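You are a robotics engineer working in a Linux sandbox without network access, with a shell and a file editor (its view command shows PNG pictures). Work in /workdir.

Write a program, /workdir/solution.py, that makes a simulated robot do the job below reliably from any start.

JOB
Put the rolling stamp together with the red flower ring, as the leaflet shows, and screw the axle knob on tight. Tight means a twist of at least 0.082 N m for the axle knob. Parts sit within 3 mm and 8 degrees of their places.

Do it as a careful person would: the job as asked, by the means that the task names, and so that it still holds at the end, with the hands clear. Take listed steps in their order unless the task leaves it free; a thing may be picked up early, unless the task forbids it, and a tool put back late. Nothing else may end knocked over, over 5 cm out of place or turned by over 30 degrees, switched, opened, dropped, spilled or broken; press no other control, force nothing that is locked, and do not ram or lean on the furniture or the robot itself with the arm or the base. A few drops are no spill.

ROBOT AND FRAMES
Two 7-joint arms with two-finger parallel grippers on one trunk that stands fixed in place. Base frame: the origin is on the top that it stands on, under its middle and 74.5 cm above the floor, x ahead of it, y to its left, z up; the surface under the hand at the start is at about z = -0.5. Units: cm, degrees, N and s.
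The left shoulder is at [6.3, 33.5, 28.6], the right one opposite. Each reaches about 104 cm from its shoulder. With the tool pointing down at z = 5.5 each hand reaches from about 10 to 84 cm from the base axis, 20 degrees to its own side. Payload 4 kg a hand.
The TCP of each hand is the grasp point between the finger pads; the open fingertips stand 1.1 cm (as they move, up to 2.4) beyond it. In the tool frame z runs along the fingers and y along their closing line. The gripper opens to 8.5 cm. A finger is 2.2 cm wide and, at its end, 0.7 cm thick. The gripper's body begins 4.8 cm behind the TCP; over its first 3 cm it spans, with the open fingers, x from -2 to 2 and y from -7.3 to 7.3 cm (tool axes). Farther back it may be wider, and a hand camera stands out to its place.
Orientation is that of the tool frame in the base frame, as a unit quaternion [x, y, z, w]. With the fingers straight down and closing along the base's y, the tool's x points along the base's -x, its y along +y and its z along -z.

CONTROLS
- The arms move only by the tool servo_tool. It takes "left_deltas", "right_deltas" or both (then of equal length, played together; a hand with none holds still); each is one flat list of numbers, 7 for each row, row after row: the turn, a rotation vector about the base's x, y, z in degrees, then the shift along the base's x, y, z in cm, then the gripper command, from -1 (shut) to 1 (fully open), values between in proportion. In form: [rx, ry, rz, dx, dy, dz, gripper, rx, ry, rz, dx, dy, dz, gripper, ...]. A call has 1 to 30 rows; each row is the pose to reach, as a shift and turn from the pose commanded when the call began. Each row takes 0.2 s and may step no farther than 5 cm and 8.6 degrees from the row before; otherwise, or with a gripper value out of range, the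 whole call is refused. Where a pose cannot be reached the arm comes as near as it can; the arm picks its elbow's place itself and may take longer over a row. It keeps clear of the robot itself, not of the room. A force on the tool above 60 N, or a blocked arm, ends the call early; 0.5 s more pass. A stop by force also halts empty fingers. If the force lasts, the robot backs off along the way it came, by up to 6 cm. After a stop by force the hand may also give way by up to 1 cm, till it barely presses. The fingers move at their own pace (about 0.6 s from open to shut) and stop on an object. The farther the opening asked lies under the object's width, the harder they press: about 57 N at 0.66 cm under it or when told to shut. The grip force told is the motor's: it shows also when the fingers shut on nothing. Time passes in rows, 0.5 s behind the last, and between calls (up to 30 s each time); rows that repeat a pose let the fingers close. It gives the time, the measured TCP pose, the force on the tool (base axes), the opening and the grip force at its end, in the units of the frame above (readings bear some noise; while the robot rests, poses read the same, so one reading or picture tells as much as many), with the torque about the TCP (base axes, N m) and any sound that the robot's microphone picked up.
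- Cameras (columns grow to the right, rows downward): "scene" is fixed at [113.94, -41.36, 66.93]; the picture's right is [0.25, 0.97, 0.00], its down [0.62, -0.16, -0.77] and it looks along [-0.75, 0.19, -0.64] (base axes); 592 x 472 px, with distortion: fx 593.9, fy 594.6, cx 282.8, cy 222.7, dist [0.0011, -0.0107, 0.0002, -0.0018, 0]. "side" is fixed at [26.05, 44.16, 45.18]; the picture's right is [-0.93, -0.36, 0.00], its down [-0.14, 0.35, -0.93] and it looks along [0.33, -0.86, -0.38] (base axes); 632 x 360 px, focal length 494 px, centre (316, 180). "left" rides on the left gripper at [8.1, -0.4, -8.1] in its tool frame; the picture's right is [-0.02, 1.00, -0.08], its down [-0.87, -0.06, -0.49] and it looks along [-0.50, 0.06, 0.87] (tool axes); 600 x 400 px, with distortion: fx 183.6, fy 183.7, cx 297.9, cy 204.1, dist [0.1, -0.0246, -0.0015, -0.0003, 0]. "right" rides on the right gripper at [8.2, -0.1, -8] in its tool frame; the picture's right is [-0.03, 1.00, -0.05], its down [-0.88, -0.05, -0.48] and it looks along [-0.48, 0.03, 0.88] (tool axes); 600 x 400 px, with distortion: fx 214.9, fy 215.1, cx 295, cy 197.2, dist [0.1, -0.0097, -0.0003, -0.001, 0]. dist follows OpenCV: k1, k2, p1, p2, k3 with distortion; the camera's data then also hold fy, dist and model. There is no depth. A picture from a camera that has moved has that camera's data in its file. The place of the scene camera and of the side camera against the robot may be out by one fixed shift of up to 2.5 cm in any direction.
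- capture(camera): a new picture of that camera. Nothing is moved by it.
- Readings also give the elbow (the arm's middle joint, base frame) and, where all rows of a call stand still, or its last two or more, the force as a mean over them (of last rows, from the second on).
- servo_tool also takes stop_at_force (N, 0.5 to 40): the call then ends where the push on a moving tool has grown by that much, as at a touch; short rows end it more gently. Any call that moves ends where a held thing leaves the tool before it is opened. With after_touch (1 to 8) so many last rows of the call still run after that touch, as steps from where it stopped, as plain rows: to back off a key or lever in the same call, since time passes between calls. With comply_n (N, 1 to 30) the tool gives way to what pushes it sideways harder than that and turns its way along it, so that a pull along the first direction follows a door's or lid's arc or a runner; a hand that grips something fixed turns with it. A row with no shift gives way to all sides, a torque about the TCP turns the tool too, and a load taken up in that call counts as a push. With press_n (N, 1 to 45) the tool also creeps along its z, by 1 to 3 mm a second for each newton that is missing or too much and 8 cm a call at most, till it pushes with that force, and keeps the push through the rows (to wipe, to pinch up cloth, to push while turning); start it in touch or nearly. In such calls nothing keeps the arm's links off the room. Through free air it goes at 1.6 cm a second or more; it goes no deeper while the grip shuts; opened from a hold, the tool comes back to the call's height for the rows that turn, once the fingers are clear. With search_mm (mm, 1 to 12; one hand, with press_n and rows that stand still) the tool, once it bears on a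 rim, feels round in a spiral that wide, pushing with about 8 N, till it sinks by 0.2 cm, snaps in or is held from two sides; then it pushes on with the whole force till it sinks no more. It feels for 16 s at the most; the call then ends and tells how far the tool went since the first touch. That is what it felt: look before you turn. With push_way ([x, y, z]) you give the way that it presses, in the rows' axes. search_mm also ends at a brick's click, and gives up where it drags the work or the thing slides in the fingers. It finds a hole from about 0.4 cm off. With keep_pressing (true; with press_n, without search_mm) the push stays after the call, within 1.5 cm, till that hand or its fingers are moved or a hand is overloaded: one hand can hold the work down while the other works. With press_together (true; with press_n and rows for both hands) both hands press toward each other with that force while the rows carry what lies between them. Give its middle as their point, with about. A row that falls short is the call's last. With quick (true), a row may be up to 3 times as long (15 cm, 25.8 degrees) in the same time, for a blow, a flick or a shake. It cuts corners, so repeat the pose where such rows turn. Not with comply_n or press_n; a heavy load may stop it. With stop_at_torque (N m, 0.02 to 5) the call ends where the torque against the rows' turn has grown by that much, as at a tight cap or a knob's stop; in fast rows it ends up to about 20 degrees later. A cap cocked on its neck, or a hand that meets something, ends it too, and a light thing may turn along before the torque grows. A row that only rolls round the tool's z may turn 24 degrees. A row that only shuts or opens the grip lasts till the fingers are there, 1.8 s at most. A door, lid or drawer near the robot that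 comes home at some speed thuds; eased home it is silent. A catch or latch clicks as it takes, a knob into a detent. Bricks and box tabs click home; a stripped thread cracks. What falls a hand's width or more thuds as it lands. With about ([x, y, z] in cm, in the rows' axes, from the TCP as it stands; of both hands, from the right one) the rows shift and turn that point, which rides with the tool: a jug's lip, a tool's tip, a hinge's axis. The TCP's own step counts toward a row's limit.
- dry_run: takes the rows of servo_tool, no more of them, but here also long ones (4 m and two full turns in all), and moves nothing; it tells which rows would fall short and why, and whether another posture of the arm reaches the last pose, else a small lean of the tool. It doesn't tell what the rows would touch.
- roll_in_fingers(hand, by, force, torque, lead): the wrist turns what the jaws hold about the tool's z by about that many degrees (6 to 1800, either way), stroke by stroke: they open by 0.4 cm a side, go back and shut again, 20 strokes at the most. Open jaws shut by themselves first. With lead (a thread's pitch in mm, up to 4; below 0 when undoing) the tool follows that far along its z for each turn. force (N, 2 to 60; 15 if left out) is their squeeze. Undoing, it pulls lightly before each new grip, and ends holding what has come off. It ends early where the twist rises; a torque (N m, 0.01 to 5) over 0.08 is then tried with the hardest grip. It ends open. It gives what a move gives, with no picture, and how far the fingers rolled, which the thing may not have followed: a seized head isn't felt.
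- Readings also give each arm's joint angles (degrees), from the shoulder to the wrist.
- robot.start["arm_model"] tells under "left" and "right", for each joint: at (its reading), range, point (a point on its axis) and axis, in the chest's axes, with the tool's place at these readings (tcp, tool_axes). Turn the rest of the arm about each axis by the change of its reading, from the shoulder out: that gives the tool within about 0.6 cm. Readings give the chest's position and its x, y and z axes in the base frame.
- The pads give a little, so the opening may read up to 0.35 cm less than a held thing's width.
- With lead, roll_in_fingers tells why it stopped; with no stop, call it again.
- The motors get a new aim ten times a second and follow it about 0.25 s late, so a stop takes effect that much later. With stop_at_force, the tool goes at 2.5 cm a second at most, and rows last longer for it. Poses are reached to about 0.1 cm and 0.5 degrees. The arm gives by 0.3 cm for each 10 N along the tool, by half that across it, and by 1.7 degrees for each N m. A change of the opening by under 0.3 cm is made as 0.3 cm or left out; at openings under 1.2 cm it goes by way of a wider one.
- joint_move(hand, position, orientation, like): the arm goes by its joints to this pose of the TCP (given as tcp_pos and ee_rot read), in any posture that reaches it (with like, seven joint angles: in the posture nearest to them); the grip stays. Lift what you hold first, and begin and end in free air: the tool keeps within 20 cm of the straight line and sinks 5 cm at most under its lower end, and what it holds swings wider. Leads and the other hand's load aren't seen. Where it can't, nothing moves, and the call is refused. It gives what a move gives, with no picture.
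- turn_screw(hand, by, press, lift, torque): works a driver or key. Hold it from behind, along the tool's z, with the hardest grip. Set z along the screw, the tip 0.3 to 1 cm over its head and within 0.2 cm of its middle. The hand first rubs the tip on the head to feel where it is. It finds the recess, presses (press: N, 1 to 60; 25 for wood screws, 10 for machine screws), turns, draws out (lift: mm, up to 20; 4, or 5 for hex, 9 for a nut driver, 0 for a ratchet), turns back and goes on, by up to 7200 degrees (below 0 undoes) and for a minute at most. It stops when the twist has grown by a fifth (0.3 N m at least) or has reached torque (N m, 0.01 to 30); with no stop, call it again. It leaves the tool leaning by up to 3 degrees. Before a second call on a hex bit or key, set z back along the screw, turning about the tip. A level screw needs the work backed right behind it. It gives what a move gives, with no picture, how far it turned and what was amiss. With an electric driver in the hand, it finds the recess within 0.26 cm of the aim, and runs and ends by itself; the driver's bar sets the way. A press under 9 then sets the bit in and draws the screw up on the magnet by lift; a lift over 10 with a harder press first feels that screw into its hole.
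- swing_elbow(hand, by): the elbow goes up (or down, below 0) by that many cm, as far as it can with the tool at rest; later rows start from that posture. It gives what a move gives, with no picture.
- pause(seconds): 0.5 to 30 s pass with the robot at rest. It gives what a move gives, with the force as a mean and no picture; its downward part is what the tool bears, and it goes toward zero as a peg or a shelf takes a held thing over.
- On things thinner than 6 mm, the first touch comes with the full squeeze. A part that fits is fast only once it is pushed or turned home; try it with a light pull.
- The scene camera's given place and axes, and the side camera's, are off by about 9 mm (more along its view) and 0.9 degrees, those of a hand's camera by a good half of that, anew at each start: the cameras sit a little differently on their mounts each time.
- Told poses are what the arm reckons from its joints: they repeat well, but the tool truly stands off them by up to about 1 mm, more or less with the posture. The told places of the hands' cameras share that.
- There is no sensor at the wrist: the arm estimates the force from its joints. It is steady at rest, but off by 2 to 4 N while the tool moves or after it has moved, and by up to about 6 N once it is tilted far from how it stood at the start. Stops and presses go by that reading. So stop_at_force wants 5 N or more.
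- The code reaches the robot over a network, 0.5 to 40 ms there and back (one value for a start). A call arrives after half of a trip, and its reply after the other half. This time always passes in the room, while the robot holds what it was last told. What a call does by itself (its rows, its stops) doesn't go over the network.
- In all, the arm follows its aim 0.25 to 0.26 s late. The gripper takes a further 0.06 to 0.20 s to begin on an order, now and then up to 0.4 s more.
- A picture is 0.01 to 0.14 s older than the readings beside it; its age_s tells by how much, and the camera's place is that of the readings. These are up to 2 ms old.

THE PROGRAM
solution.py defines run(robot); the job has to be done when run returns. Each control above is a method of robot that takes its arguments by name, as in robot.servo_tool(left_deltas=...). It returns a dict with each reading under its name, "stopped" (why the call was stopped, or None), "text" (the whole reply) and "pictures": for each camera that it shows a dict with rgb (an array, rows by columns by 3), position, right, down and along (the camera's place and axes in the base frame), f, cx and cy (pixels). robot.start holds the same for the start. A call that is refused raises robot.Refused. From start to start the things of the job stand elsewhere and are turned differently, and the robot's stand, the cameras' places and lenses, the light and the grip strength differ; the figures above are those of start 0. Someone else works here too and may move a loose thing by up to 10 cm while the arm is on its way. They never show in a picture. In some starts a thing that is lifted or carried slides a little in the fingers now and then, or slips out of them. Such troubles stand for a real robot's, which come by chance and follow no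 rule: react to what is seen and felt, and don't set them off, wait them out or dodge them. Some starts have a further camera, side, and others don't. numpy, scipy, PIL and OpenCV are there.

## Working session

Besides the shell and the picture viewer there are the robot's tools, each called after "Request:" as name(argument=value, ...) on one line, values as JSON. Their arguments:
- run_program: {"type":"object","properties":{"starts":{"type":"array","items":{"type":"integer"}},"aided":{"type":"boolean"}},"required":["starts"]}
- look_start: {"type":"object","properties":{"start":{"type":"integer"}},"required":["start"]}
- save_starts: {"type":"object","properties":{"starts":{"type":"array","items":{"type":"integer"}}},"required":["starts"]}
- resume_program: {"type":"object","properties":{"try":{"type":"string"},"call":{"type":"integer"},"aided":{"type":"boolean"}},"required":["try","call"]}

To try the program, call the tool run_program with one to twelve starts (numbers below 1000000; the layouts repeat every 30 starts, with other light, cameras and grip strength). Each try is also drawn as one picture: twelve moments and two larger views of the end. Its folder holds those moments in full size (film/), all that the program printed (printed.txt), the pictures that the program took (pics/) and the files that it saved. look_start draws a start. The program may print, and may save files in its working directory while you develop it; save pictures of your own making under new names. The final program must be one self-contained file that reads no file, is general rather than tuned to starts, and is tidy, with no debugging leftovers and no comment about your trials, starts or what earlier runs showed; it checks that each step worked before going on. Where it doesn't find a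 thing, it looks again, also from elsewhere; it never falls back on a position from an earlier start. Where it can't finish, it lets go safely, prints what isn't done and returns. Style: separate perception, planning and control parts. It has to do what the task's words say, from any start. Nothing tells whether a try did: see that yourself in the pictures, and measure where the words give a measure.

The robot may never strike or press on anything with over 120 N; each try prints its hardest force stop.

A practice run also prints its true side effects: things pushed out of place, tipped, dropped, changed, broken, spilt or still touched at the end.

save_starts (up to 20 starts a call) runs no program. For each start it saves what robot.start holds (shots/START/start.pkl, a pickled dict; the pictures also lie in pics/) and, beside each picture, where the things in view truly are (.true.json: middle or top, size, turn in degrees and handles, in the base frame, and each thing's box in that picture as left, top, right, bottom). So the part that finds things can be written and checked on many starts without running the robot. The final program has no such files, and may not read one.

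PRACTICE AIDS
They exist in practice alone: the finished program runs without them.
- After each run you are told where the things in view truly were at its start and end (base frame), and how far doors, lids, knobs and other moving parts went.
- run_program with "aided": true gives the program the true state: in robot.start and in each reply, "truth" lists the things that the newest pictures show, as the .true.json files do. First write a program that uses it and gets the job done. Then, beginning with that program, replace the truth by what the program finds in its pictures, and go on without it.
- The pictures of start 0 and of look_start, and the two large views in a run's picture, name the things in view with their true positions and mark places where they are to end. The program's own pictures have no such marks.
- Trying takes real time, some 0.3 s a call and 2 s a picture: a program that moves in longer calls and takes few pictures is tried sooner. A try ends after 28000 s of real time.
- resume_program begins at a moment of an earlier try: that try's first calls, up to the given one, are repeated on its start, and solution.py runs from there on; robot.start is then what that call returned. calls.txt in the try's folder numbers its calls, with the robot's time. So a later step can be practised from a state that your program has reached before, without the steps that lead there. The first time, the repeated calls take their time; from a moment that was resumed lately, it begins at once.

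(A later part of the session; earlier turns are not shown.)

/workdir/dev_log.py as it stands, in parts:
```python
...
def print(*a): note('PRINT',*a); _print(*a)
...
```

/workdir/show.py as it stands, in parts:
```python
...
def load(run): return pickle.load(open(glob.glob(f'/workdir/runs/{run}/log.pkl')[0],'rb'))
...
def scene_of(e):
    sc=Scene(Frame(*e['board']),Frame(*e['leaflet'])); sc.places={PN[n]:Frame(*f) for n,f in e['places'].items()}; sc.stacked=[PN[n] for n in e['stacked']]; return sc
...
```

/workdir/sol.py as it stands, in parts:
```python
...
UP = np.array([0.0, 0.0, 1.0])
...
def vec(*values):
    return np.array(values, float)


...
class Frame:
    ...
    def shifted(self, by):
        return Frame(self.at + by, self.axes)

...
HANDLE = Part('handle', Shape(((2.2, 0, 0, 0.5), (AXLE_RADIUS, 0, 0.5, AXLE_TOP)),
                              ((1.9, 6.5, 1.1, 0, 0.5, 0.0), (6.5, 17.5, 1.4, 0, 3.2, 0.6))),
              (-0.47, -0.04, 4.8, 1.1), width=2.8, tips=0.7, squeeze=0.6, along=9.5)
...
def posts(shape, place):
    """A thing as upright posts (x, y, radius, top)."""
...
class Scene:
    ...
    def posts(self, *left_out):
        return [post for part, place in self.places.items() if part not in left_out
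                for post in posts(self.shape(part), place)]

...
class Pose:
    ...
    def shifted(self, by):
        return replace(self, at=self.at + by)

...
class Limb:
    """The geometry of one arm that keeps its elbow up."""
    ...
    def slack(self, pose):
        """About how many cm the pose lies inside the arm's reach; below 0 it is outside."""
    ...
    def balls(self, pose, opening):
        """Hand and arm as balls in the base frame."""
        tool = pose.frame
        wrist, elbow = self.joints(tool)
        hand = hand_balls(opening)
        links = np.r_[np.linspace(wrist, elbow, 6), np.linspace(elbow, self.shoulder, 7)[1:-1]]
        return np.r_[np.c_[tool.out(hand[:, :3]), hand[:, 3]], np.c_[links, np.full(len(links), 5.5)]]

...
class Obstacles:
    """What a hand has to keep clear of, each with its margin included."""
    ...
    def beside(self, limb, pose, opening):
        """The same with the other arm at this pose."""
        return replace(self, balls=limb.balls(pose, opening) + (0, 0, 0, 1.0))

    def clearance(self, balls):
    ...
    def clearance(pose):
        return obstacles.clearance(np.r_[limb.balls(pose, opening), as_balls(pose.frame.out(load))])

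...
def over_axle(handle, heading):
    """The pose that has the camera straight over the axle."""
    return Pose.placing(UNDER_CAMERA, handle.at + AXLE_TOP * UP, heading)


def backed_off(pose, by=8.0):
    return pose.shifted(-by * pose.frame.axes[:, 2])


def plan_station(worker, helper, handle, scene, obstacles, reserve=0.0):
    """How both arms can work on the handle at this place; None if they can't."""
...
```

View /workdir/v/a.png

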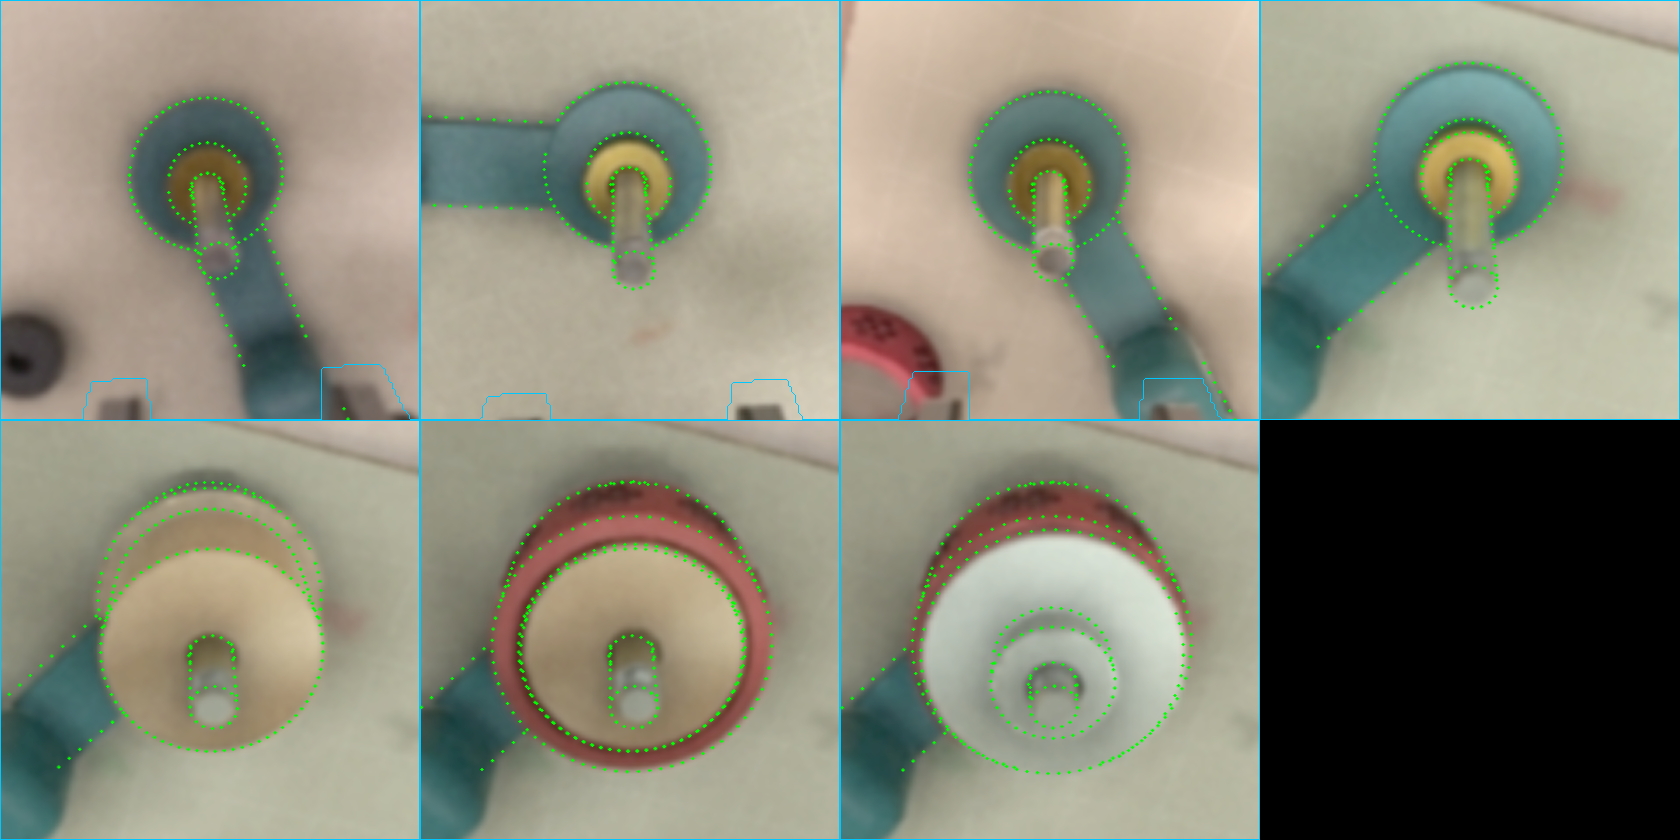

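```bash
cd /workdir && grep -n -A42 "measure flower ring" runs/018_start11/trace.txt | cut -c1-170 | head -52; cat > t9.py <<'EOF'
from show import *
L=load('018_start11'); e=[e for e in L if 'measure_axle' in e['stack'] and e['part']=='axle knob'][0]; sc=scene_of(e)
w,o=Limb(vec(6.3,-33.5,28.56)),Limb(vec(6.3,33.5,28.56))
ob=lambda *out:Obstacles(sc.board.at[2],np.array([(0,0,8,100),(6.3,-33.5,4.6,20),(6.3,33.5,4.6,20)]+sc.posts(*out)),sc.leaflet,1.0)
st=plan_station(w,o,sc.places[HANDLE],sc,ob(HANDLE)); print(st)
wp=over_axle(sc.places[HANDLE],st.heading); O=ob().beside(w,wp,2.35)
for d in (0,2,4,8,12): p=backed_off(st.hold,d); print(d,o.slack(p),O.clearance(o.balls(p,5.5)))
for d in (4,8,12,20): p=backed_off(st.hold).shifted(d*UP); print(d,o.slack(p),O.clearance(o.balls(p,5.5)))
print(e['r']['left_tcp_pos'],e['r']['left_ee_rot'])
EOF
python t9.py
```

```text
117:   measure flower ring (array([48.46,  2.49,  0.45]), 0, array([-0.04, -0.01, -0.05]))
118-102 r t 173.3 ['_tap', 'go'] [48.37, 2.36, 5.36] F [0.2, 2.9, -1.4] T -0.06 w 6.96 0.1  
119-103 r t 175.0 ['_tap', 'go'] [48.35, 2.37, 3.91] F [0.5, 2.0, -0.6] T 0.06 w 6.96 0.1  
120-104 r t 176.5 ['take', 'set_jaws'] [48.36, 2.37, 3.92] F [0.6, 2.0, -0.3] T 0.06 w 5.2 1.3  
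121-105 pic ['mount', 'take_upright', 'g', 'take']
122-   taken flower ring [-0.06  0.61] true (array([ 0.04,  0.04, -0.05]), 0)
123-106 r t 179.7 ['put_down', 'travel'] [55.86, -21.77, 5.92] F [1.4, 1.8, -0.1] T -0.08 w 5.2 1.3  
124-107 r t 181.8 ['_tap', 'go'] [55.9, -21.75, 3.96] F [0.7, 0.4, -0.2] T 0.08 w 5.2 1.0  
125-108 r t 183.2 ['release', 'set_jaws'] [55.88, -21.76, 3.93] F [0.8, 0.5, -1.5] T 0.09 w 6.28 0.1  
126-109 r t 184.1 ['_tap', 'go'] [55.97, -21.82, 5.49] F [2.2, 1.0, -1.1] T -0.11 w 6.28 0.0  
127-110 r t 185.4 ['_tap', 'go'] [55.86, -21.79, 12.46] F [0.6, 0.7, 0.1] T -0.03 w 6.28 0.0  
128-111 r t 187.2 ['look_from', 'travel'] [48.02, -23.57, 12.07] F [0.9, -0.1, -0.9] T 0.09 w 6.88 0.1  
129-112 pic ['g', 'take', 'locate', 'look_from']
130-113 r t 188.9 ['look_from', 'travel'] [56.11, -21.7, 6.64] F [-1.2, 2.7, -2.7] T 0.05 w 6.88 0.0  
131-114 pic ['g', 'take', 'locate', 'look_from']
132:   measure flower ring (array([ 56.02, -21.74,   0.45]), 0, array([ 0.02, -0.04, -0.05]))
133-115 r t 189.8 ['_tap', 'go'] [55.99, -21.72, 5.25] F [0.4, 1.4, -1.3] T 0.04 w 6.88 0.0  
134-116 r t 191.5 ['_tap', 'go'] [56.02, -21.76, 3.74] F [-0.8, 0.7, -0.3] T 0.07 w 6.88 0.1  
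135-117 r t 192.8 ['take', 'set_jaws'] [56.02, -21.76, 3.76] F [-0.5, 1.1, 0.5] T 0.06 w 5.2 0.6  
136-118 pic ['mount', 'take_upright', 'g', 'take']
137-   taken flower ring [0.5 0.5] true (array([ 0.07,  0.07, -0.05]), 0)
138-119 r t 195.6 ['look_from', 'travel'] [59.82, -11.84, 16.05] F [-0.1, 0.9, -2.0] T 0.05 w 5.2 1.5  
139-120 pic ['_run_code', 'mount', 'measure_axle', 'look_from']
140-   hold flower ring [-0.011  0.     3.312] px [-1.54 -3.43] 0.55 true (array([ 0.03, -0.03,  0.14]), 0)
141-   measure handle (array([62.93, -4.31,  0.45]), 0, array([-0.11, -0.05, -0.05]))
142-121 r t 197.5 ['look_from', 'travel'] [62.98, -4.29, 11.55] F [0.5, 0.7, -3.0] T -0.03 w 5.2 1.8  
143-122 pic ['_run_code', 'mount', 'thread_on', 'look_from']
144-   hold flower ring [-0.011  0.     3.312] px [ 0.26 -6.59] 0.5 true (array([0.  , 0.03, 0.34]), 0)
145-123 r t 198.9 ['_tap', 'go'] [62.93, -4.28, 8.61] F [0.4, 0.6, -1.3] T 0.08 w 5.2 1.7  
146-124 r t 201.2 ['_tap', 'go'] [62.91, -4.32, 7.79] F [-0.1, 0.9, -2.2] T 0.05 w 5.2 0.9  
147-   TAP flower ring ok [-0.029 -0.022  4.03 ] [-0.1  0.9 -2.2]
148-125 r t 203.3 ['_tap', 'go'] [63.0, -4.28, 5.87] F [0.4, 0.2, 1.5] T -0.01 w 5.2 1.9  
149-126 r t 204.6 ['release', 'set_jaws'] [62.93, -4.28, 5.68] F [0.3, 0.7, -2.5] T 0.0 w 6.33 0.1  
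150-127 r t 205.6 ['_tap', 'go'] [62.93, -4.25, 7.25] F [0.1, 0.7, -3.9] T -0.18 w 6.28 0.1  
151-128 r t 206.7 ['_tap', 'go'] [62.92, -4.27, 12.47] F [-0.4, 1.8, -0.2] T 0.06 w 6.33 0.2  
152-129 r t 208.0 ['look_from', 'travel'] [62.12, -6.17, 12.57] F [0.2, 2.6, -0.2] T -0.05 w 6.33 0.0  
153-130 pic ['_run_code', 'mount', 'check_seat', 'look_from']
154-131 r t 210.7 ['look_from', 'travel'] [37.17, -8.95, 10.62] F [-0.6, 0.6, -0.6] T 0.02 w 3.8 0.0  
155-132 pic ['g', 'take', 'locate', 'look_from']
156-133 r t 212.4 ['look_from', 'travel'] [43.63, -3.9, 5.56] F [0.4, 1.7, -0.2] T -0.03 w 3.8 0.1  
157-134 pic ['g', 'take', 'locate', 'look_from']
158-   measure side disc (array([43.66, -3.89,  0.45]), 0, array([ 0.06,  0.01, -0.05]))
159-135 r t 213.3 ['_tap', 'go'] [43.68, -3.87, 4.92] F [-0.7, 2.1, 0.0] T 0.05 w 3.8 0.0  
160-136 r t 215.1 ['_tap', 'go'] [43.71, -3.9, 3.34] F [0.5, 1.5, -0.2] T 0.2 w 3.8 0.1  
161-137 r t 216.4 ['take', 'set_jaws'] [43.72, -3.91, 3.35] F [0.5, 1.5, -0.2] T 0.22 w 2.12 31.1  
162-138 pic ['mount', 'take_upright', 'g', 'take']
163-   taken side disc [-0.32  1.04] true (array([-0.03,  0.06, -0.05]), 0)
164-139 r t 218.7 ['look_from', 'travel'] [59.69, -11.89, 16.12] F [-1.2, 1.7, -2.1] T -0.01 w 2.12 30.7  
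165-140 pic ['_run_code', 'mount', 'measure_axle', 'look_from']
166-   hold side disc [-0.036  0.     2.902] px [0.14 0.24] 0.51 true (array([-0.06,  0.05,  0.02]), 0)
167-   measure handle (array([62.93, -4.3 ,  0.45]), 0, array([-0.11, -0.04, -0.05]))
168-141 r t 220.7 ['look_from', 'travel'] [62.94, -4.26, 11.18] F [-0.6, 0.2, -2.1] T -0.07 w 2.12 31.2  
Station(heading=np.float64(67.27736310793297), hold=Pose(at=array([49.06235345, -9.56992946,  3.7616034 ]), heading=np.float64(-159.1917291594568), tilt=-20, roll=0.0), stroke=(np.float64(102.27736310793297), np.float64(-47.72263689206703)))
0 14.62650787183641 1.3007604646447173
2 14.619588801950627 1.3207713066975952
4 14.543011047097089 1.9653635234943225
8 14.182238368408214 1.2781533731961998
12 13.549323864978895 1.7142621175953714
4 13.235729966724527 0.931812250278206
8 12.036800410586252 -1.8569926178268528
12 10.600234711718812 -4.1191005255545665
20 7.079872748366228 -4.640638987903727
[32.19, 11.27, 34.04] [0.94, -0.34, 0.001, 0.001]
```

```bash
cd /workdir && ls && wc -l src/*.py dev_log.py && cat src/a_head.py src/b_things.py
```

```text
__pycache__
build.py
dbg.py
dev_collect.py
dev_log.py
devlib.py
lay.py
meas.pkl
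meas.py
mont.py
pics
runs
shots
show.py
sol.py
solution.py
src
start0
t1.py
t10.py
t2.py
t3.py
t4.py
t5.py
t6.py
t7.py
t8.py
t9.py
v
   92 src/a_head.py
   90 src/b_things.py
  311 src/c_vision.py
  225 src/d_search.py
  334 src/e_planning.py
   77 src/g_control.py
  360 src/h_job.py
   69 dev_log.py
 1558 total
"""Put the rolling stamp together with the red flower ring and screw its axle knob tight.

Units are cm, degrees, N and N m, in the robot's base frame unless said otherwise.
The parts of this file: things (what is known of them), perception, planning, control, the job.
"""
import copy
import itertools
from dataclasses import dataclass, field, replace

import cv2
import numpy as np
from scipy.ndimage import map_coordinates
from scipy.optimize import least_squares
from scipy.spatial.transform import Rotation

UP = np.array([0.0, 0.0, 1.0])


class Trouble(Exception):
    """A step did not work out."""


def vec(*values):
    return np.array(values, float)


def norm(v):
    return np.linalg.norm(v, axis=-1)


def way(angle):
    """The level unit vector at this angle from the x axis."""
    return vec(np.cos(np.radians(angle)), np.sin(np.radians(angle)), 0)


def bearing(v):
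    return np.degrees(np.arctan2(v[1], v[0]))


def wrap(angle):
    return (angle + 180) % 360 - 180


def circle(radius, count=48):
    angles = np.linspace(0, 2 * np.pi, count, endpoint=False)
    return radius * np.stack([np.cos(angles), np.sin(angles), 0 * angles], -1)


def turn(rotation_vector):
    return cv2.Rodrigues(np.radians(np.asarray(rotation_vector, float)))[0]


def turn_vector(matrix):
    return Rotation.from_matrix(matrix).as_rotvec(degrees=True)


def angle_between(a, b):
    return np.degrees(np.arccos(np.clip(a @ b / norm(a) / norm(b), -1, 1)))


@dataclass(frozen=True)
class Frame:
    """The place of a rigid thing: its origin, and its axes as columns."""
    at: np.ndarray
    axes: np.ndarray = field(default_factory=lambda: np.eye(3))

    @staticmethod
    def level(at, yaw=0.0):
        return Frame(np.array(at, float), turn(yaw * UP))

    @property
    def yaw(self):
        return bearing(self.axes[:, 0])

    @property
    def tilt(self):
        return angle_between(self.axes[:, 2], UP)

    def out(self, points):
        return np.asarray(points) @ self.axes.T + self.at

    def into(self, points):
        return (np.asarray(points) - self.at) @ self.axes

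    def shifted(self, by):
        return Frame(self.at + by, self.axes)

    def inverse(self):
        return Frame(-self.at @ self.axes, self.axes.T)

    def __matmul__(self, other):
        return Frame(self.out(other.at), self.axes @ other.axes)


# ======================================================================================
# Things
# ======================================================================================

@dataclass(frozen=True)
class Shape:
    """A body in its own frame (z up from the middle of its foot).

    tubes: (outer radius, bore radius, bottom, top), round about z.
    bars: (x from, x to, half width, bottom, top, corner radius), along x.
    sheets: (half length, half width) of a flat top at z = 0.
    """
    tubes: tuple = ()
    bars: tuple = ()
    sheets: tuple = ()

    @property
    def radius(self):
        return max(tube[0] for tube in self.tubes)

    @property
    def height(self):
        return max((tube[3] for tube in self.tubes), default=0.0)

    def raised(self, by):
        return Shape(tuple((r, bore, z0 + by, z1 + by) for r, bore, z0, z1 in self.tubes))

    def __add__(self, other):
        return Shape(self.tubes + other.tubes, self.bars + other.bars)

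    def rim_points(self):
        """Points round the outside of its tubes and bars."""
        return np.vstack([circle(r, 12) + z * UP for r, _, *heights in self.tubes for z in heights]
                         + [list(itertools.product(np.linspace(x0, x1, 7), (-half, half), (z0, z1)))
                            for x0, x1, half, z0, z1, _ in self.bars])


@dataclass(frozen=True)
class Part:
    name: str
    shape: Shape
    tint: tuple             # of its top: log red and log blue over green, log brightness, their spread
    seat: float = 0.0       # height of its foot above the handle's when it is in place
    width: float = 0.0      # where the fingers take it
    tips: float = 0.0       # height of the fingertips above its foot
    squeeze: float = 0.0    # how far under its width the jaws are set
    along: float = 0.0      # how far from its axis, along x, it is taken


AXLE_RADIUS, AXLE_TOP = 0.4, 6.65
HANDLE = Part('handle', Shape(((2.2, 0, 0, 0.5), (AXLE_RADIUS, 0, 0.5, AXLE_TOP)),
                              ((1.9, 6.5, 1.1, 0, 0.5, 0.0), (6.5, 17.5, 1.4, 0, 3.2, 0.6))),
              (-0.47, -0.04, 4.8, 1.1), width=2.8, tips=0.7, squeeze=0.6, along=9.5)
SPACER = Part('spacer', Shape(((1.06, 0.46, 0, 1.0),)), (0.16, -0.58, 5.0, 1.4), 0.5, 2.12, 0.27, 0.45)
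DRUM = Part('drum', Shape(((2.43, 0, 0, 0.4), (2.1, 0.43, 0.4, 3.1))), (0.14, -0.29, 5.2, 0.9), 1.5, 4.2, 1.4, 0.45)
RING = Part('flower ring', Shape(((2.65, 2.15, 0, 2.6),)), (0.53, -0.15, 4.8, 1.1), 1.9, 5.3, 1.2, 0.15)
DISC = Part('side disc', Shape(((2.44, 0, 0, 0.3), (1.1, 0.43, 0.3, 1.2))), (0.02, -0.06, 5.45, 0.9), 4.6, 2.2, 0.5, 0.45)
KNOB = Part('axle knob', Shape(((1.4, 0.4, 0, 1.3),)), (0.0, -0.03, 4.5, 0.9), 5.85, 2.8, 0.3, 0.45)
SPARE_RING = Part('dot ring', RING.shape, (0.0, -0.03, 5.0, 0.9))
ASSEMBLY_ORDER = (SPACER, DRUM, RING, DISC, KNOB)
LOOSE_THINGS = (HANDLE, SPARE_RING, *ASSEMBLY_ORDER)
TINT_SPREAD = vec(0.22, 0.33, 0.58)

BOARD_HALF, BOARD_THICKNESS = vec(27.5, 13.0), 0.7
BOARD = Shape(sheets=(tuple(BOARD_HALF),))
LEAFLET_HALF_WIDTH, LEAFLET_LENGTH, LEAFLET_LEAN, LEAFLET_DEPTH = 21.0, 30.0, 28.0, 19.3
LEAFLET_PRINT = (   # dark spots on its face: cm to the right of its middle, and up from its foot
    (-19.3, 25.8), (-9.4, 25.8), (0.6, 25.8), (10.6, 25.8), (-19.3, 12.6), (-9.4, 12.6), (-1.7, 12.7),
    (18.4, 26.0), (-15, 19.2), (-13, 19.6), (-11.5, 19.9), (-5, 20.8), (5, 20.3), (14, 21), (16, 21),
    (-16.5, 2.0), (-13.5, 2.0), (-5.1, 7.7), (1.8, 6.8), (5, 7.3), (7, 7.6), (8.7, 7.9), (11.7, 6.6),
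    (15, 6.6), (17, 6.6), (18.8, 6.6))


def posts(shape, place):
    """A thing as upright posts (x, y, radius, top)."""
    if place.tilt > 30:
        return [(*place.out(shape.height / 2 * UP)[:2], shape.radius + 0.6, place.at[2] + shape.radius + 0.5)]
    result = [(*place.at[:2], r, place.at[2] + top + r * np.sin(np.radians(place.tilt)))
              for r, _, _, top in shape.tubes]
    for x0, x1, half, _, top, _ in shape.bars:
        result += [(*place.out((x, 0, 0))[:2], half, place.at[2] + top)
                   for x in np.linspace(x0 + 1, x1 - 1, int(x1 - x0))]
    return result


def fingertip_reach(opening):
    """How far the fingertips stand beyond the TCP; they swing on links of 5.7 cm."""
    return np.sqrt(5.7 ** 2 - ((opening - 1.3) / 2) ** 2) - 3.27
```

```bash
cd /workdir && cat src/c_vision.py
```

```text
# ======================================================================================
# Perception: pictures, outlines and fits
# ======================================================================================

def nearest(image, pixels):
    index = np.rint(pixels).astype(int)
    return image[np.clip(index[..., 1], 0, image.shape[0] - 1), np.clip(index[..., 0], 0, image.shape[1] - 1)]


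def blur(image, pixels):
    return cv2.GaussianBlur(image, (0, 0), pixels)


class Mount:
    """How a camera truly sits against its told place: a turn and a shift in its own axes."""

    def __init__(self):
        self.error = np.zeros(6)


class View:
    """A picture with its camera, and a map of the direction and distinctness of its edges."""

    def __init__(self, picture, mount=None, tool=None, opening=None):
        u, _, v = np.linalg.svd(np.array([picture['right'], picture['down'], picture['along']]).T)
        self.told = Frame(np.array(picture['position'], float), u @ v)
        self.focal = vec(picture['f'], picture.get('fy', picture['f']))
        self.centre = vec(picture['cx'], picture['cy'])
        self.distortion = picture.get('dist', np.zeros(5))
        self.mount = mount or Mount()
        self.tool = tool
        self.doubt = 2.5 if tool is None else 0.9   # how far off, in cm, it may place a thing
        self.rgb = blur(np.asarray(picture['rgb'], np.float32), 0.7)
        self.tones = np.log(self.rgb + 25)
        self.edges = self._edge_map()
        self.clear = np.ones(self.rgb.shape[:2], np.uint8)
        self.clear[:3] = self.clear[-3:] = self.clear[:, :3] = self.clear[:, -3:] = 0
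        if tool is not None:
            self._mask_fingers(opening)

    @property
    def camera(self):
        return self.told @ Frame(self.mount.error[3:], turn(self.mount.error[:3]))

    def project(self, points):
        """Pixels of these points; far outside the picture for those the lens does not cover."""
        local = self.camera.into(points)
        depth = np.maximum(local[..., 2], 1e-3)
        x, y = local[..., 0] / depth, local[..., 1] / depth
        k1, k2, p1, p2, k3 = self.distortion
        r2 = np.minimum(x * x + y * y, 3.5)
        gain = 1 + r2 * (k1 + r2 * (k2 + r2 * k3))
        bent = np.stack([x * gain + 2 * p1 * x * y + p2 * (r2 + 2 * x * x),
                         y * gain + 2 * p2 * x * y + p1 * (r2 + 2 * y * y)], -1)
        return np.clip(bent * self.focal + self.centre, -5000, 5000)

    def normals(self, points, tangents):
        """Pixels of these edge points, and the unit normals of the edges there."""
        pixels = self.project(points)
        along = self.project(points + 0.02 * tangents) - pixels
        along /= norm(along)[..., None] + 1e-9
        return pixels, along[..., ::-1] * (1, -1)

    def scale(self, point):
        """Pixels for each cm at this point."""
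        return self.focal[0] / max(self.camera.into(point)[2], 1.0)

    def sees(self, pixels):
        return nearest(self.clear, pixels) > 0

    def hide(self, points):
        """Leave out of all searches what lies within these points."""
        cv2.fillConvexPoly(self.clear, cv2.convexHull(np.rint(self.project(points)).astype(np.int32)), 0)

    def colours(self, pixels):
        return np.stack([map_coordinates(self.rgb[..., channel], [pixels[..., 1], pixels[..., 0]],
                                         order=1, mode='nearest') for channel in range(3)], -1)

    def edge_support(self, pixels, normals):
        """1 on a distinct edge with this normal, -1 on one across it, 0 where there is none."""
        edges = nearest(self.edges, pixels)
        nx, ny = normals[..., 0], normals[..., 1]
        return edges[..., 0] * (nx * nx - ny * ny) + edges[..., 1] * 2 * nx * ny

    def _edge_map(self):
        gx, gy = cv2.Scharr(self.tones, -1, 1, 0) / 32, cv2.Scharr(self.tones, -1, 0, 1) / 32
        xx, yy, xy = (gx * gx).sum(2), (gy * gy).sum(2), (gx * gy).sum(2)
        energy = xx + yy
        floor = max(4 * np.median(energy), 0.012 ** 2)
        divisor = np.maximum(energy, 0.6 * cv2.dilate(energy, np.ones((3, 3)))) + floor
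        return np.dstack([xx - yy, 2 * xy]) / divisor[..., None]

    def _mask_fingers(self, opening):
        tip, inner = fingertip_reach(opening), opening / 2
        pad = ((-1.2, 1.2), (inner - 0.05, inner + 0.85), (tip - 3.8, tip + 0.1))
        link = ((-1.5, 1.5), (inner - 0.4, inner + 3.3), (tip - 6.5, tip - 3.4))
        knuckle = ((-2.0, 2.0), (0.0, 7.5), (-8.0, -6.0))
        for box, side in itertools.product((pad, link, knuckle), (1, -1)):
            corners = np.array(list(itertools.product(*(np.linspace(*span, 4) for span in box))))
            self.hide(self.tool.out(corners * (1, side, 1)))


def inside(shape, points):
    """Which of these points, given in the shape's frame, lie in its material."""
    x, y, z = np.moveaxis(points, -1, 0)
    radial = np.hypot(x, y)
    result = np.zeros(z.shape, bool)
    for radius, bore, z0, z1 in shape.tubes:
        result |= (radial < radius - 0.02) & (radial > bore + 0.02) & (z > z0) & (z < z1 - 0.02)
    for x0, x1, half, z0, z1, corner in shape.bars:
        beyond = np.stack([abs(x - (x0 + x1) / 2) - (x1 - x0) / 2, abs(y) - half,
                           abs(z - (z0 + z1) / 2) - (z1 - z0) / 2], -1) + corner + 0.05
        result |= norm(np.maximum(beyond, 0)) <= corner
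    return result


def segments(*ends, step=1.0):
    """Points and tangents along straight lines, each given by its two ends."""
    lines = [np.linspace(a, b, int(norm(vec(*b) - a) / step) + 1) for a, b in ends]
    tangents = [np.broadcast_to((line[-1] - line[0]) / norm(line[-1] - line[0]), line.shape) for line in lines]
    return np.concatenate(lines), np.concatenate(tangents)


def rectangle(half, step):
    corners = [(*(vec(*half) * signs), 0) for signs in ((1, 1), (-1, 1), (-1, -1), (1, -1))]
    return segments(*zip(corners, corners[1:] + corners[:1]), step=step)


def tube_edges(tube, eye, scale):
    """The edges of a tube that face the eye, each as (points, tangents, outward directions)."""
    radius, bore, z0, z1 = tube
    off_axis = norm(eye[:2])
    wall_pixels = scale * (z1 - z0) * off_axis / norm(eye - z1 * UP)
    facing, averted = (z1, z0) if eye[2] > (z0 + z1) / 2 else (z0, z1)
    for r, z, kind in ((radius, facing, 'rim'), (radius, averted, 'foot'), (bore, facing, 'bore')):
        angles = np.linspace(0, 2 * np.pi, int(min(max(2.5 * r * scale, 16), 72)), endpoint=False)
        outward = np.stack([np.cos(angles), np.sin(angles), 0 * angles], -1)
        wall_seen = outward @ eye > radius
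        keep = {'rim': ~wall_seen | (wall_pixels > 4), 'foot': wall_seen,
                'bore': np.full(len(angles), bore > 0)}[kind]
        yield r * outward[keep] + z * UP, np.cross(UP, outward[keep]), outward[keep], kind == 'bore'
    if off_axis > radius and wall_pixels > 4:
        heights = np.linspace(z0, z1, int(min(wall_pixels / 2.5, 20)) + 2)[1:-1, None]
        for side in (1, -1):
            outward = way(bearing(eye) + side * np.degrees(np.arccos(radius / off_axis)))
            ones = np.ones_like(heights)
            yield radius * outward + heights * UP, ones * UP, ones * outward, False


def bar_edges(bar, eye):
    """The two long edges of a bar as the eye sees them."""
    x0, x1, half, z0, z1, corner = bar
    angles = np.radians(np.arange(5, 360, 10))
    outward = np.stack([0 * angles, np.cos(angles), np.sin(angles)], -1)
    section = (np.sign(outward) * (0, half - corner, (z1 - z0) / 2 - corner) + corner * outward
               + (z0 + z1) / 2 * UP)
    sight = np.arctan2(section[:, 1] - eye[1], eye[2] - section[:, 2])
    steps = np.arange(x0 + corner + 0.4, x1 - corner, 0.4)[:, None]
    ones = np.ones_like(steps)
    for k in (sight.argmin(), sight.argmax()):
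        sideways = vec(0, np.sign(section[k, 1]), 0)
        yield section[k] + steps * (1, 0, 0), ones * (1, 0, 0), ones * sideways, False


def sheet_edges(half, eye):
    """The edges of a flat top whose side faces are hidden from the eye."""
    points, tangents = rectangle(half, 1.0)
    outward = np.cross(tangents, UP)
    keep = ((eye - points) * outward).sum(1) < 0
    yield points[keep], tangents[keep], outward[keep], False


@dataclass
class Outline:
    """Points on the edges of a shape that a view shows, in the shape's frame."""
    points: np.ndarray
    tangents: np.ndarray
    outward: np.ndarray
    group: np.ndarray       # edges of one group grow or shrink together

    @staticmethod
    def of(shape, place, view):
        eye = place.into(view.camera.at)
        scale = view.scale(place.out(shape.height / 2 * UP))
        solids = ([tube_edges(tube, eye, scale) for tube in shape.tubes]
                  + [bar_edges(bar, eye) for bar in shape.bars]
                  + [sheet_edges(half, eye) for half in shape.sheets])
        edges = [(points, tangents, outward, np.full(len(points), 2 * k + is_bore))
                 for k, solid in enumerate(solids) for points, tangents, outward, is_bore in solid]
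        whole = Outline(*(np.concatenate(column) for column in zip(*edges)))
        rays = (eye - whole.points) / norm(eye - whole.points)[:, None]
        marched = whole.points[:, None] + np.arange(0.08, 9, 0.12)[:, None] * rays[:, None]
        return whole.only(~inside(shape, marched).any(1))

    def only(self, keep):
        return Outline(self.points[keep], self.tangents[keep], self.outward[keep], self.group[keep])

    def seen(self, place, view):
        return view.normals(place.out(self.points), self.tangents @ place.axes.T)


def support(shape, place, view):
    """How well the picture's edges bear out the shape at this place, from about 0 to 1."""
    pixels, normals = Outline.of(shape, place, view).seen(place, view)
    seen = view.sees(pixels)
    return (view.edge_support(pixels, normals) * seen).sum() / max(seen.sum(), len(seen) / 2, 1)


def best_shift(view, pixels, normals, reach):
    """The shift in the picture, up to reach pixels, that lays an outline best on its edges."""
    steps = np.arange(-int(reach), int(reach) + 1)
    shifts = np.stack(np.meshgrid(steps, steps), -1)
    moved = pixels + shifts[:, :, None]
    score = (view.edge_support(moved, normals) * view.sees(moved)).mean(-1)
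    score = blur(score, 0.7) - 0.05 * (norm(shifts) / max(reach, 1)) ** 2
    return shifts.reshape(-1, 2)[score.argmax()]


def find_edges(view, pixels, normals, reach):
    """The nearby edge along each normal: its pixel, and its weight (0 where there is none)."""
    steps = np.arange(-reach - 0.75, reach + 0.76, 0.25)
    profile = view.colours(pixels[:, None] + steps[:, None] * normals[:, None])
    slope, steps = norm(profile[:, 6:] - profile[:, :-6]) / 1.5, steps[3:-3]
    peaks = (slope[:, 1:-1] >= slope[:, :-2]) & (slope[:, 1:-1] > slope[:, 2:])
    best = (peaks * slope[:, 1:-1] * np.exp(-(steps[1:-1] / reach) ** 2)).argmax(1) + 1
    before, top, after = (slope[np.arange(len(best)), best + k] for k in (-1, 0, 1))
    offset = steps[best] + 0.125 * np.clip((after - before) / (2 * top - before - after + 1e-6), -1, 1)
    found = pixels + offset[:, None] * normals
    aligned = np.clip(view.edge_support(found, normals) * 1.5, 0, 1)
    return found, peaks.any(1) * view.sees(found) * aligned * top / np.hypot(top, 5.0)


def match(shape, place, view, search, least=0.7):
    """The shift in pixels that lays a shape's outline on the picture's edges, and its support there.

    The support is None where the picture shows less than the least share of the outline.
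    """
    pixels, normals = Outline.of(shape, place, view).seen(place, view)
    if view.sees(pixels).mean() < least:
        return np.zeros(2), None
    shift = best_shift(view, pixels, normals, min(search * view.scale(place.at), 35))
    found, weight = find_edges(view, pixels + shift, normals, 2.0)
    gaps = ((found - pixels - shift) * normals).sum(1)
    shift = shift + np.linalg.lstsq(weight[:, None] * normals, weight * gaps, rcond=1e-3)[0]
    return shift, view.edge_support(pixels + shift, normals)[view.sees(pixels + shift)].mean()


def calibrate(mount, places, views, search):
    """Correct a camera's mount till its views agree on where the parts stand; returns their places."""
    marks = []
    for (k, (part, place)), view in itertools.product(enumerate(places.items()), views):
        shift, borne_out = match(part.shape, place, view, search)
        if (borne_out or 0) > 0.45:
            middle = place.out((4, 0, 1.5) if part is HANDLE else part.shape.height * 0.75 * UP)
            marks.append((k, view, middle, view.project(middle) + shift))

    def misfit(state):
        mount.error, moves = state[:6], state[6:].reshape(-1, 3)
        errors = np.ravel([view.project(middle + moves[k]) - pixel for k, view, middle, pixel in marks]) / 0.5
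        return np.r_[errors, state[:6] / 0.6, moves.ravel()]

    state = np.r_[mount.error, np.zeros(3 * len(places))]
    for loss in ('soft_l1', 'cauchy'):
        state = least_squares(misfit, state, loss=loss, f_scale=1.5, max_nfev=25).x
    mount.error = state[:6]
    return {part: place.shifted(move) for (part, place), move in zip(places.items(), state[6:].reshape(-1, 3))}


def fit(shape, place, views, slack, search=1.2):
    """Move a shape till its outlines lie on the edges of all views.

    slack: the spread of the first guess along and about the axes of the base (3 shifts, 3 turns).
    search: how far off, in cm, an outline is sought in each picture.
    Returns the place, and the support for it in the worst of the views.
    """
    groups = 2 * len(shape.tubes + shape.bars + shape.sheets)
    spread = np.r_[slack, [0.04] * groups]
    state = np.zeros(len(spread))

    def apply(state):
        values = state * spread
        return Frame(place.at + values[:3], turn(values[3:6]) @ place.axes), values[6:]

    def model(outline, moved, growth):
        return moved.out(outline.points + growth[outline.group, None] * outline.outward)

    def misfit(state):
        moved, growth = apply(state)
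        errors = np.concatenate([
            ((view.project(model(outline, moved, growth)) - found) * normals).sum(1) * weight
            for view, outline, found, normals, weight in matches]) / noise
        return np.r_[np.sign(errors) * np.sqrt(np.log1p(errors ** 2)), state]

    for shift_reach, edge_reach, noise in ((search, 0, 3.0), (0.2, 2.5, 1.0), (0, 2.0, 0.6), (0, 1.5, 0.5)):
        moved, growth = apply(state)
        matches = []
        for view in views:
            outline = Outline.of(shape, moved, view)
            found, normals = view.normals(model(outline, moved, growth), outline.tangents @ moved.axes.T)
            weight = view.sees(found)
            if shift_reach:
                reach = min(shift_reach * view.scale(moved.at), 35)
                found = found + best_shift(view, found, normals, reach)
            if edge_reach:
                found, weight = find_edges(view, found, normals, edge_reach)
            matches.append((view, outline, found, normals, weight))
        state = least_squares(misfit, state, method='lm', max_nfev=8 * len(state)).x
    moved, _ = apply(state)
    return moved, min(support(shape, moved, view) for view in views)
```

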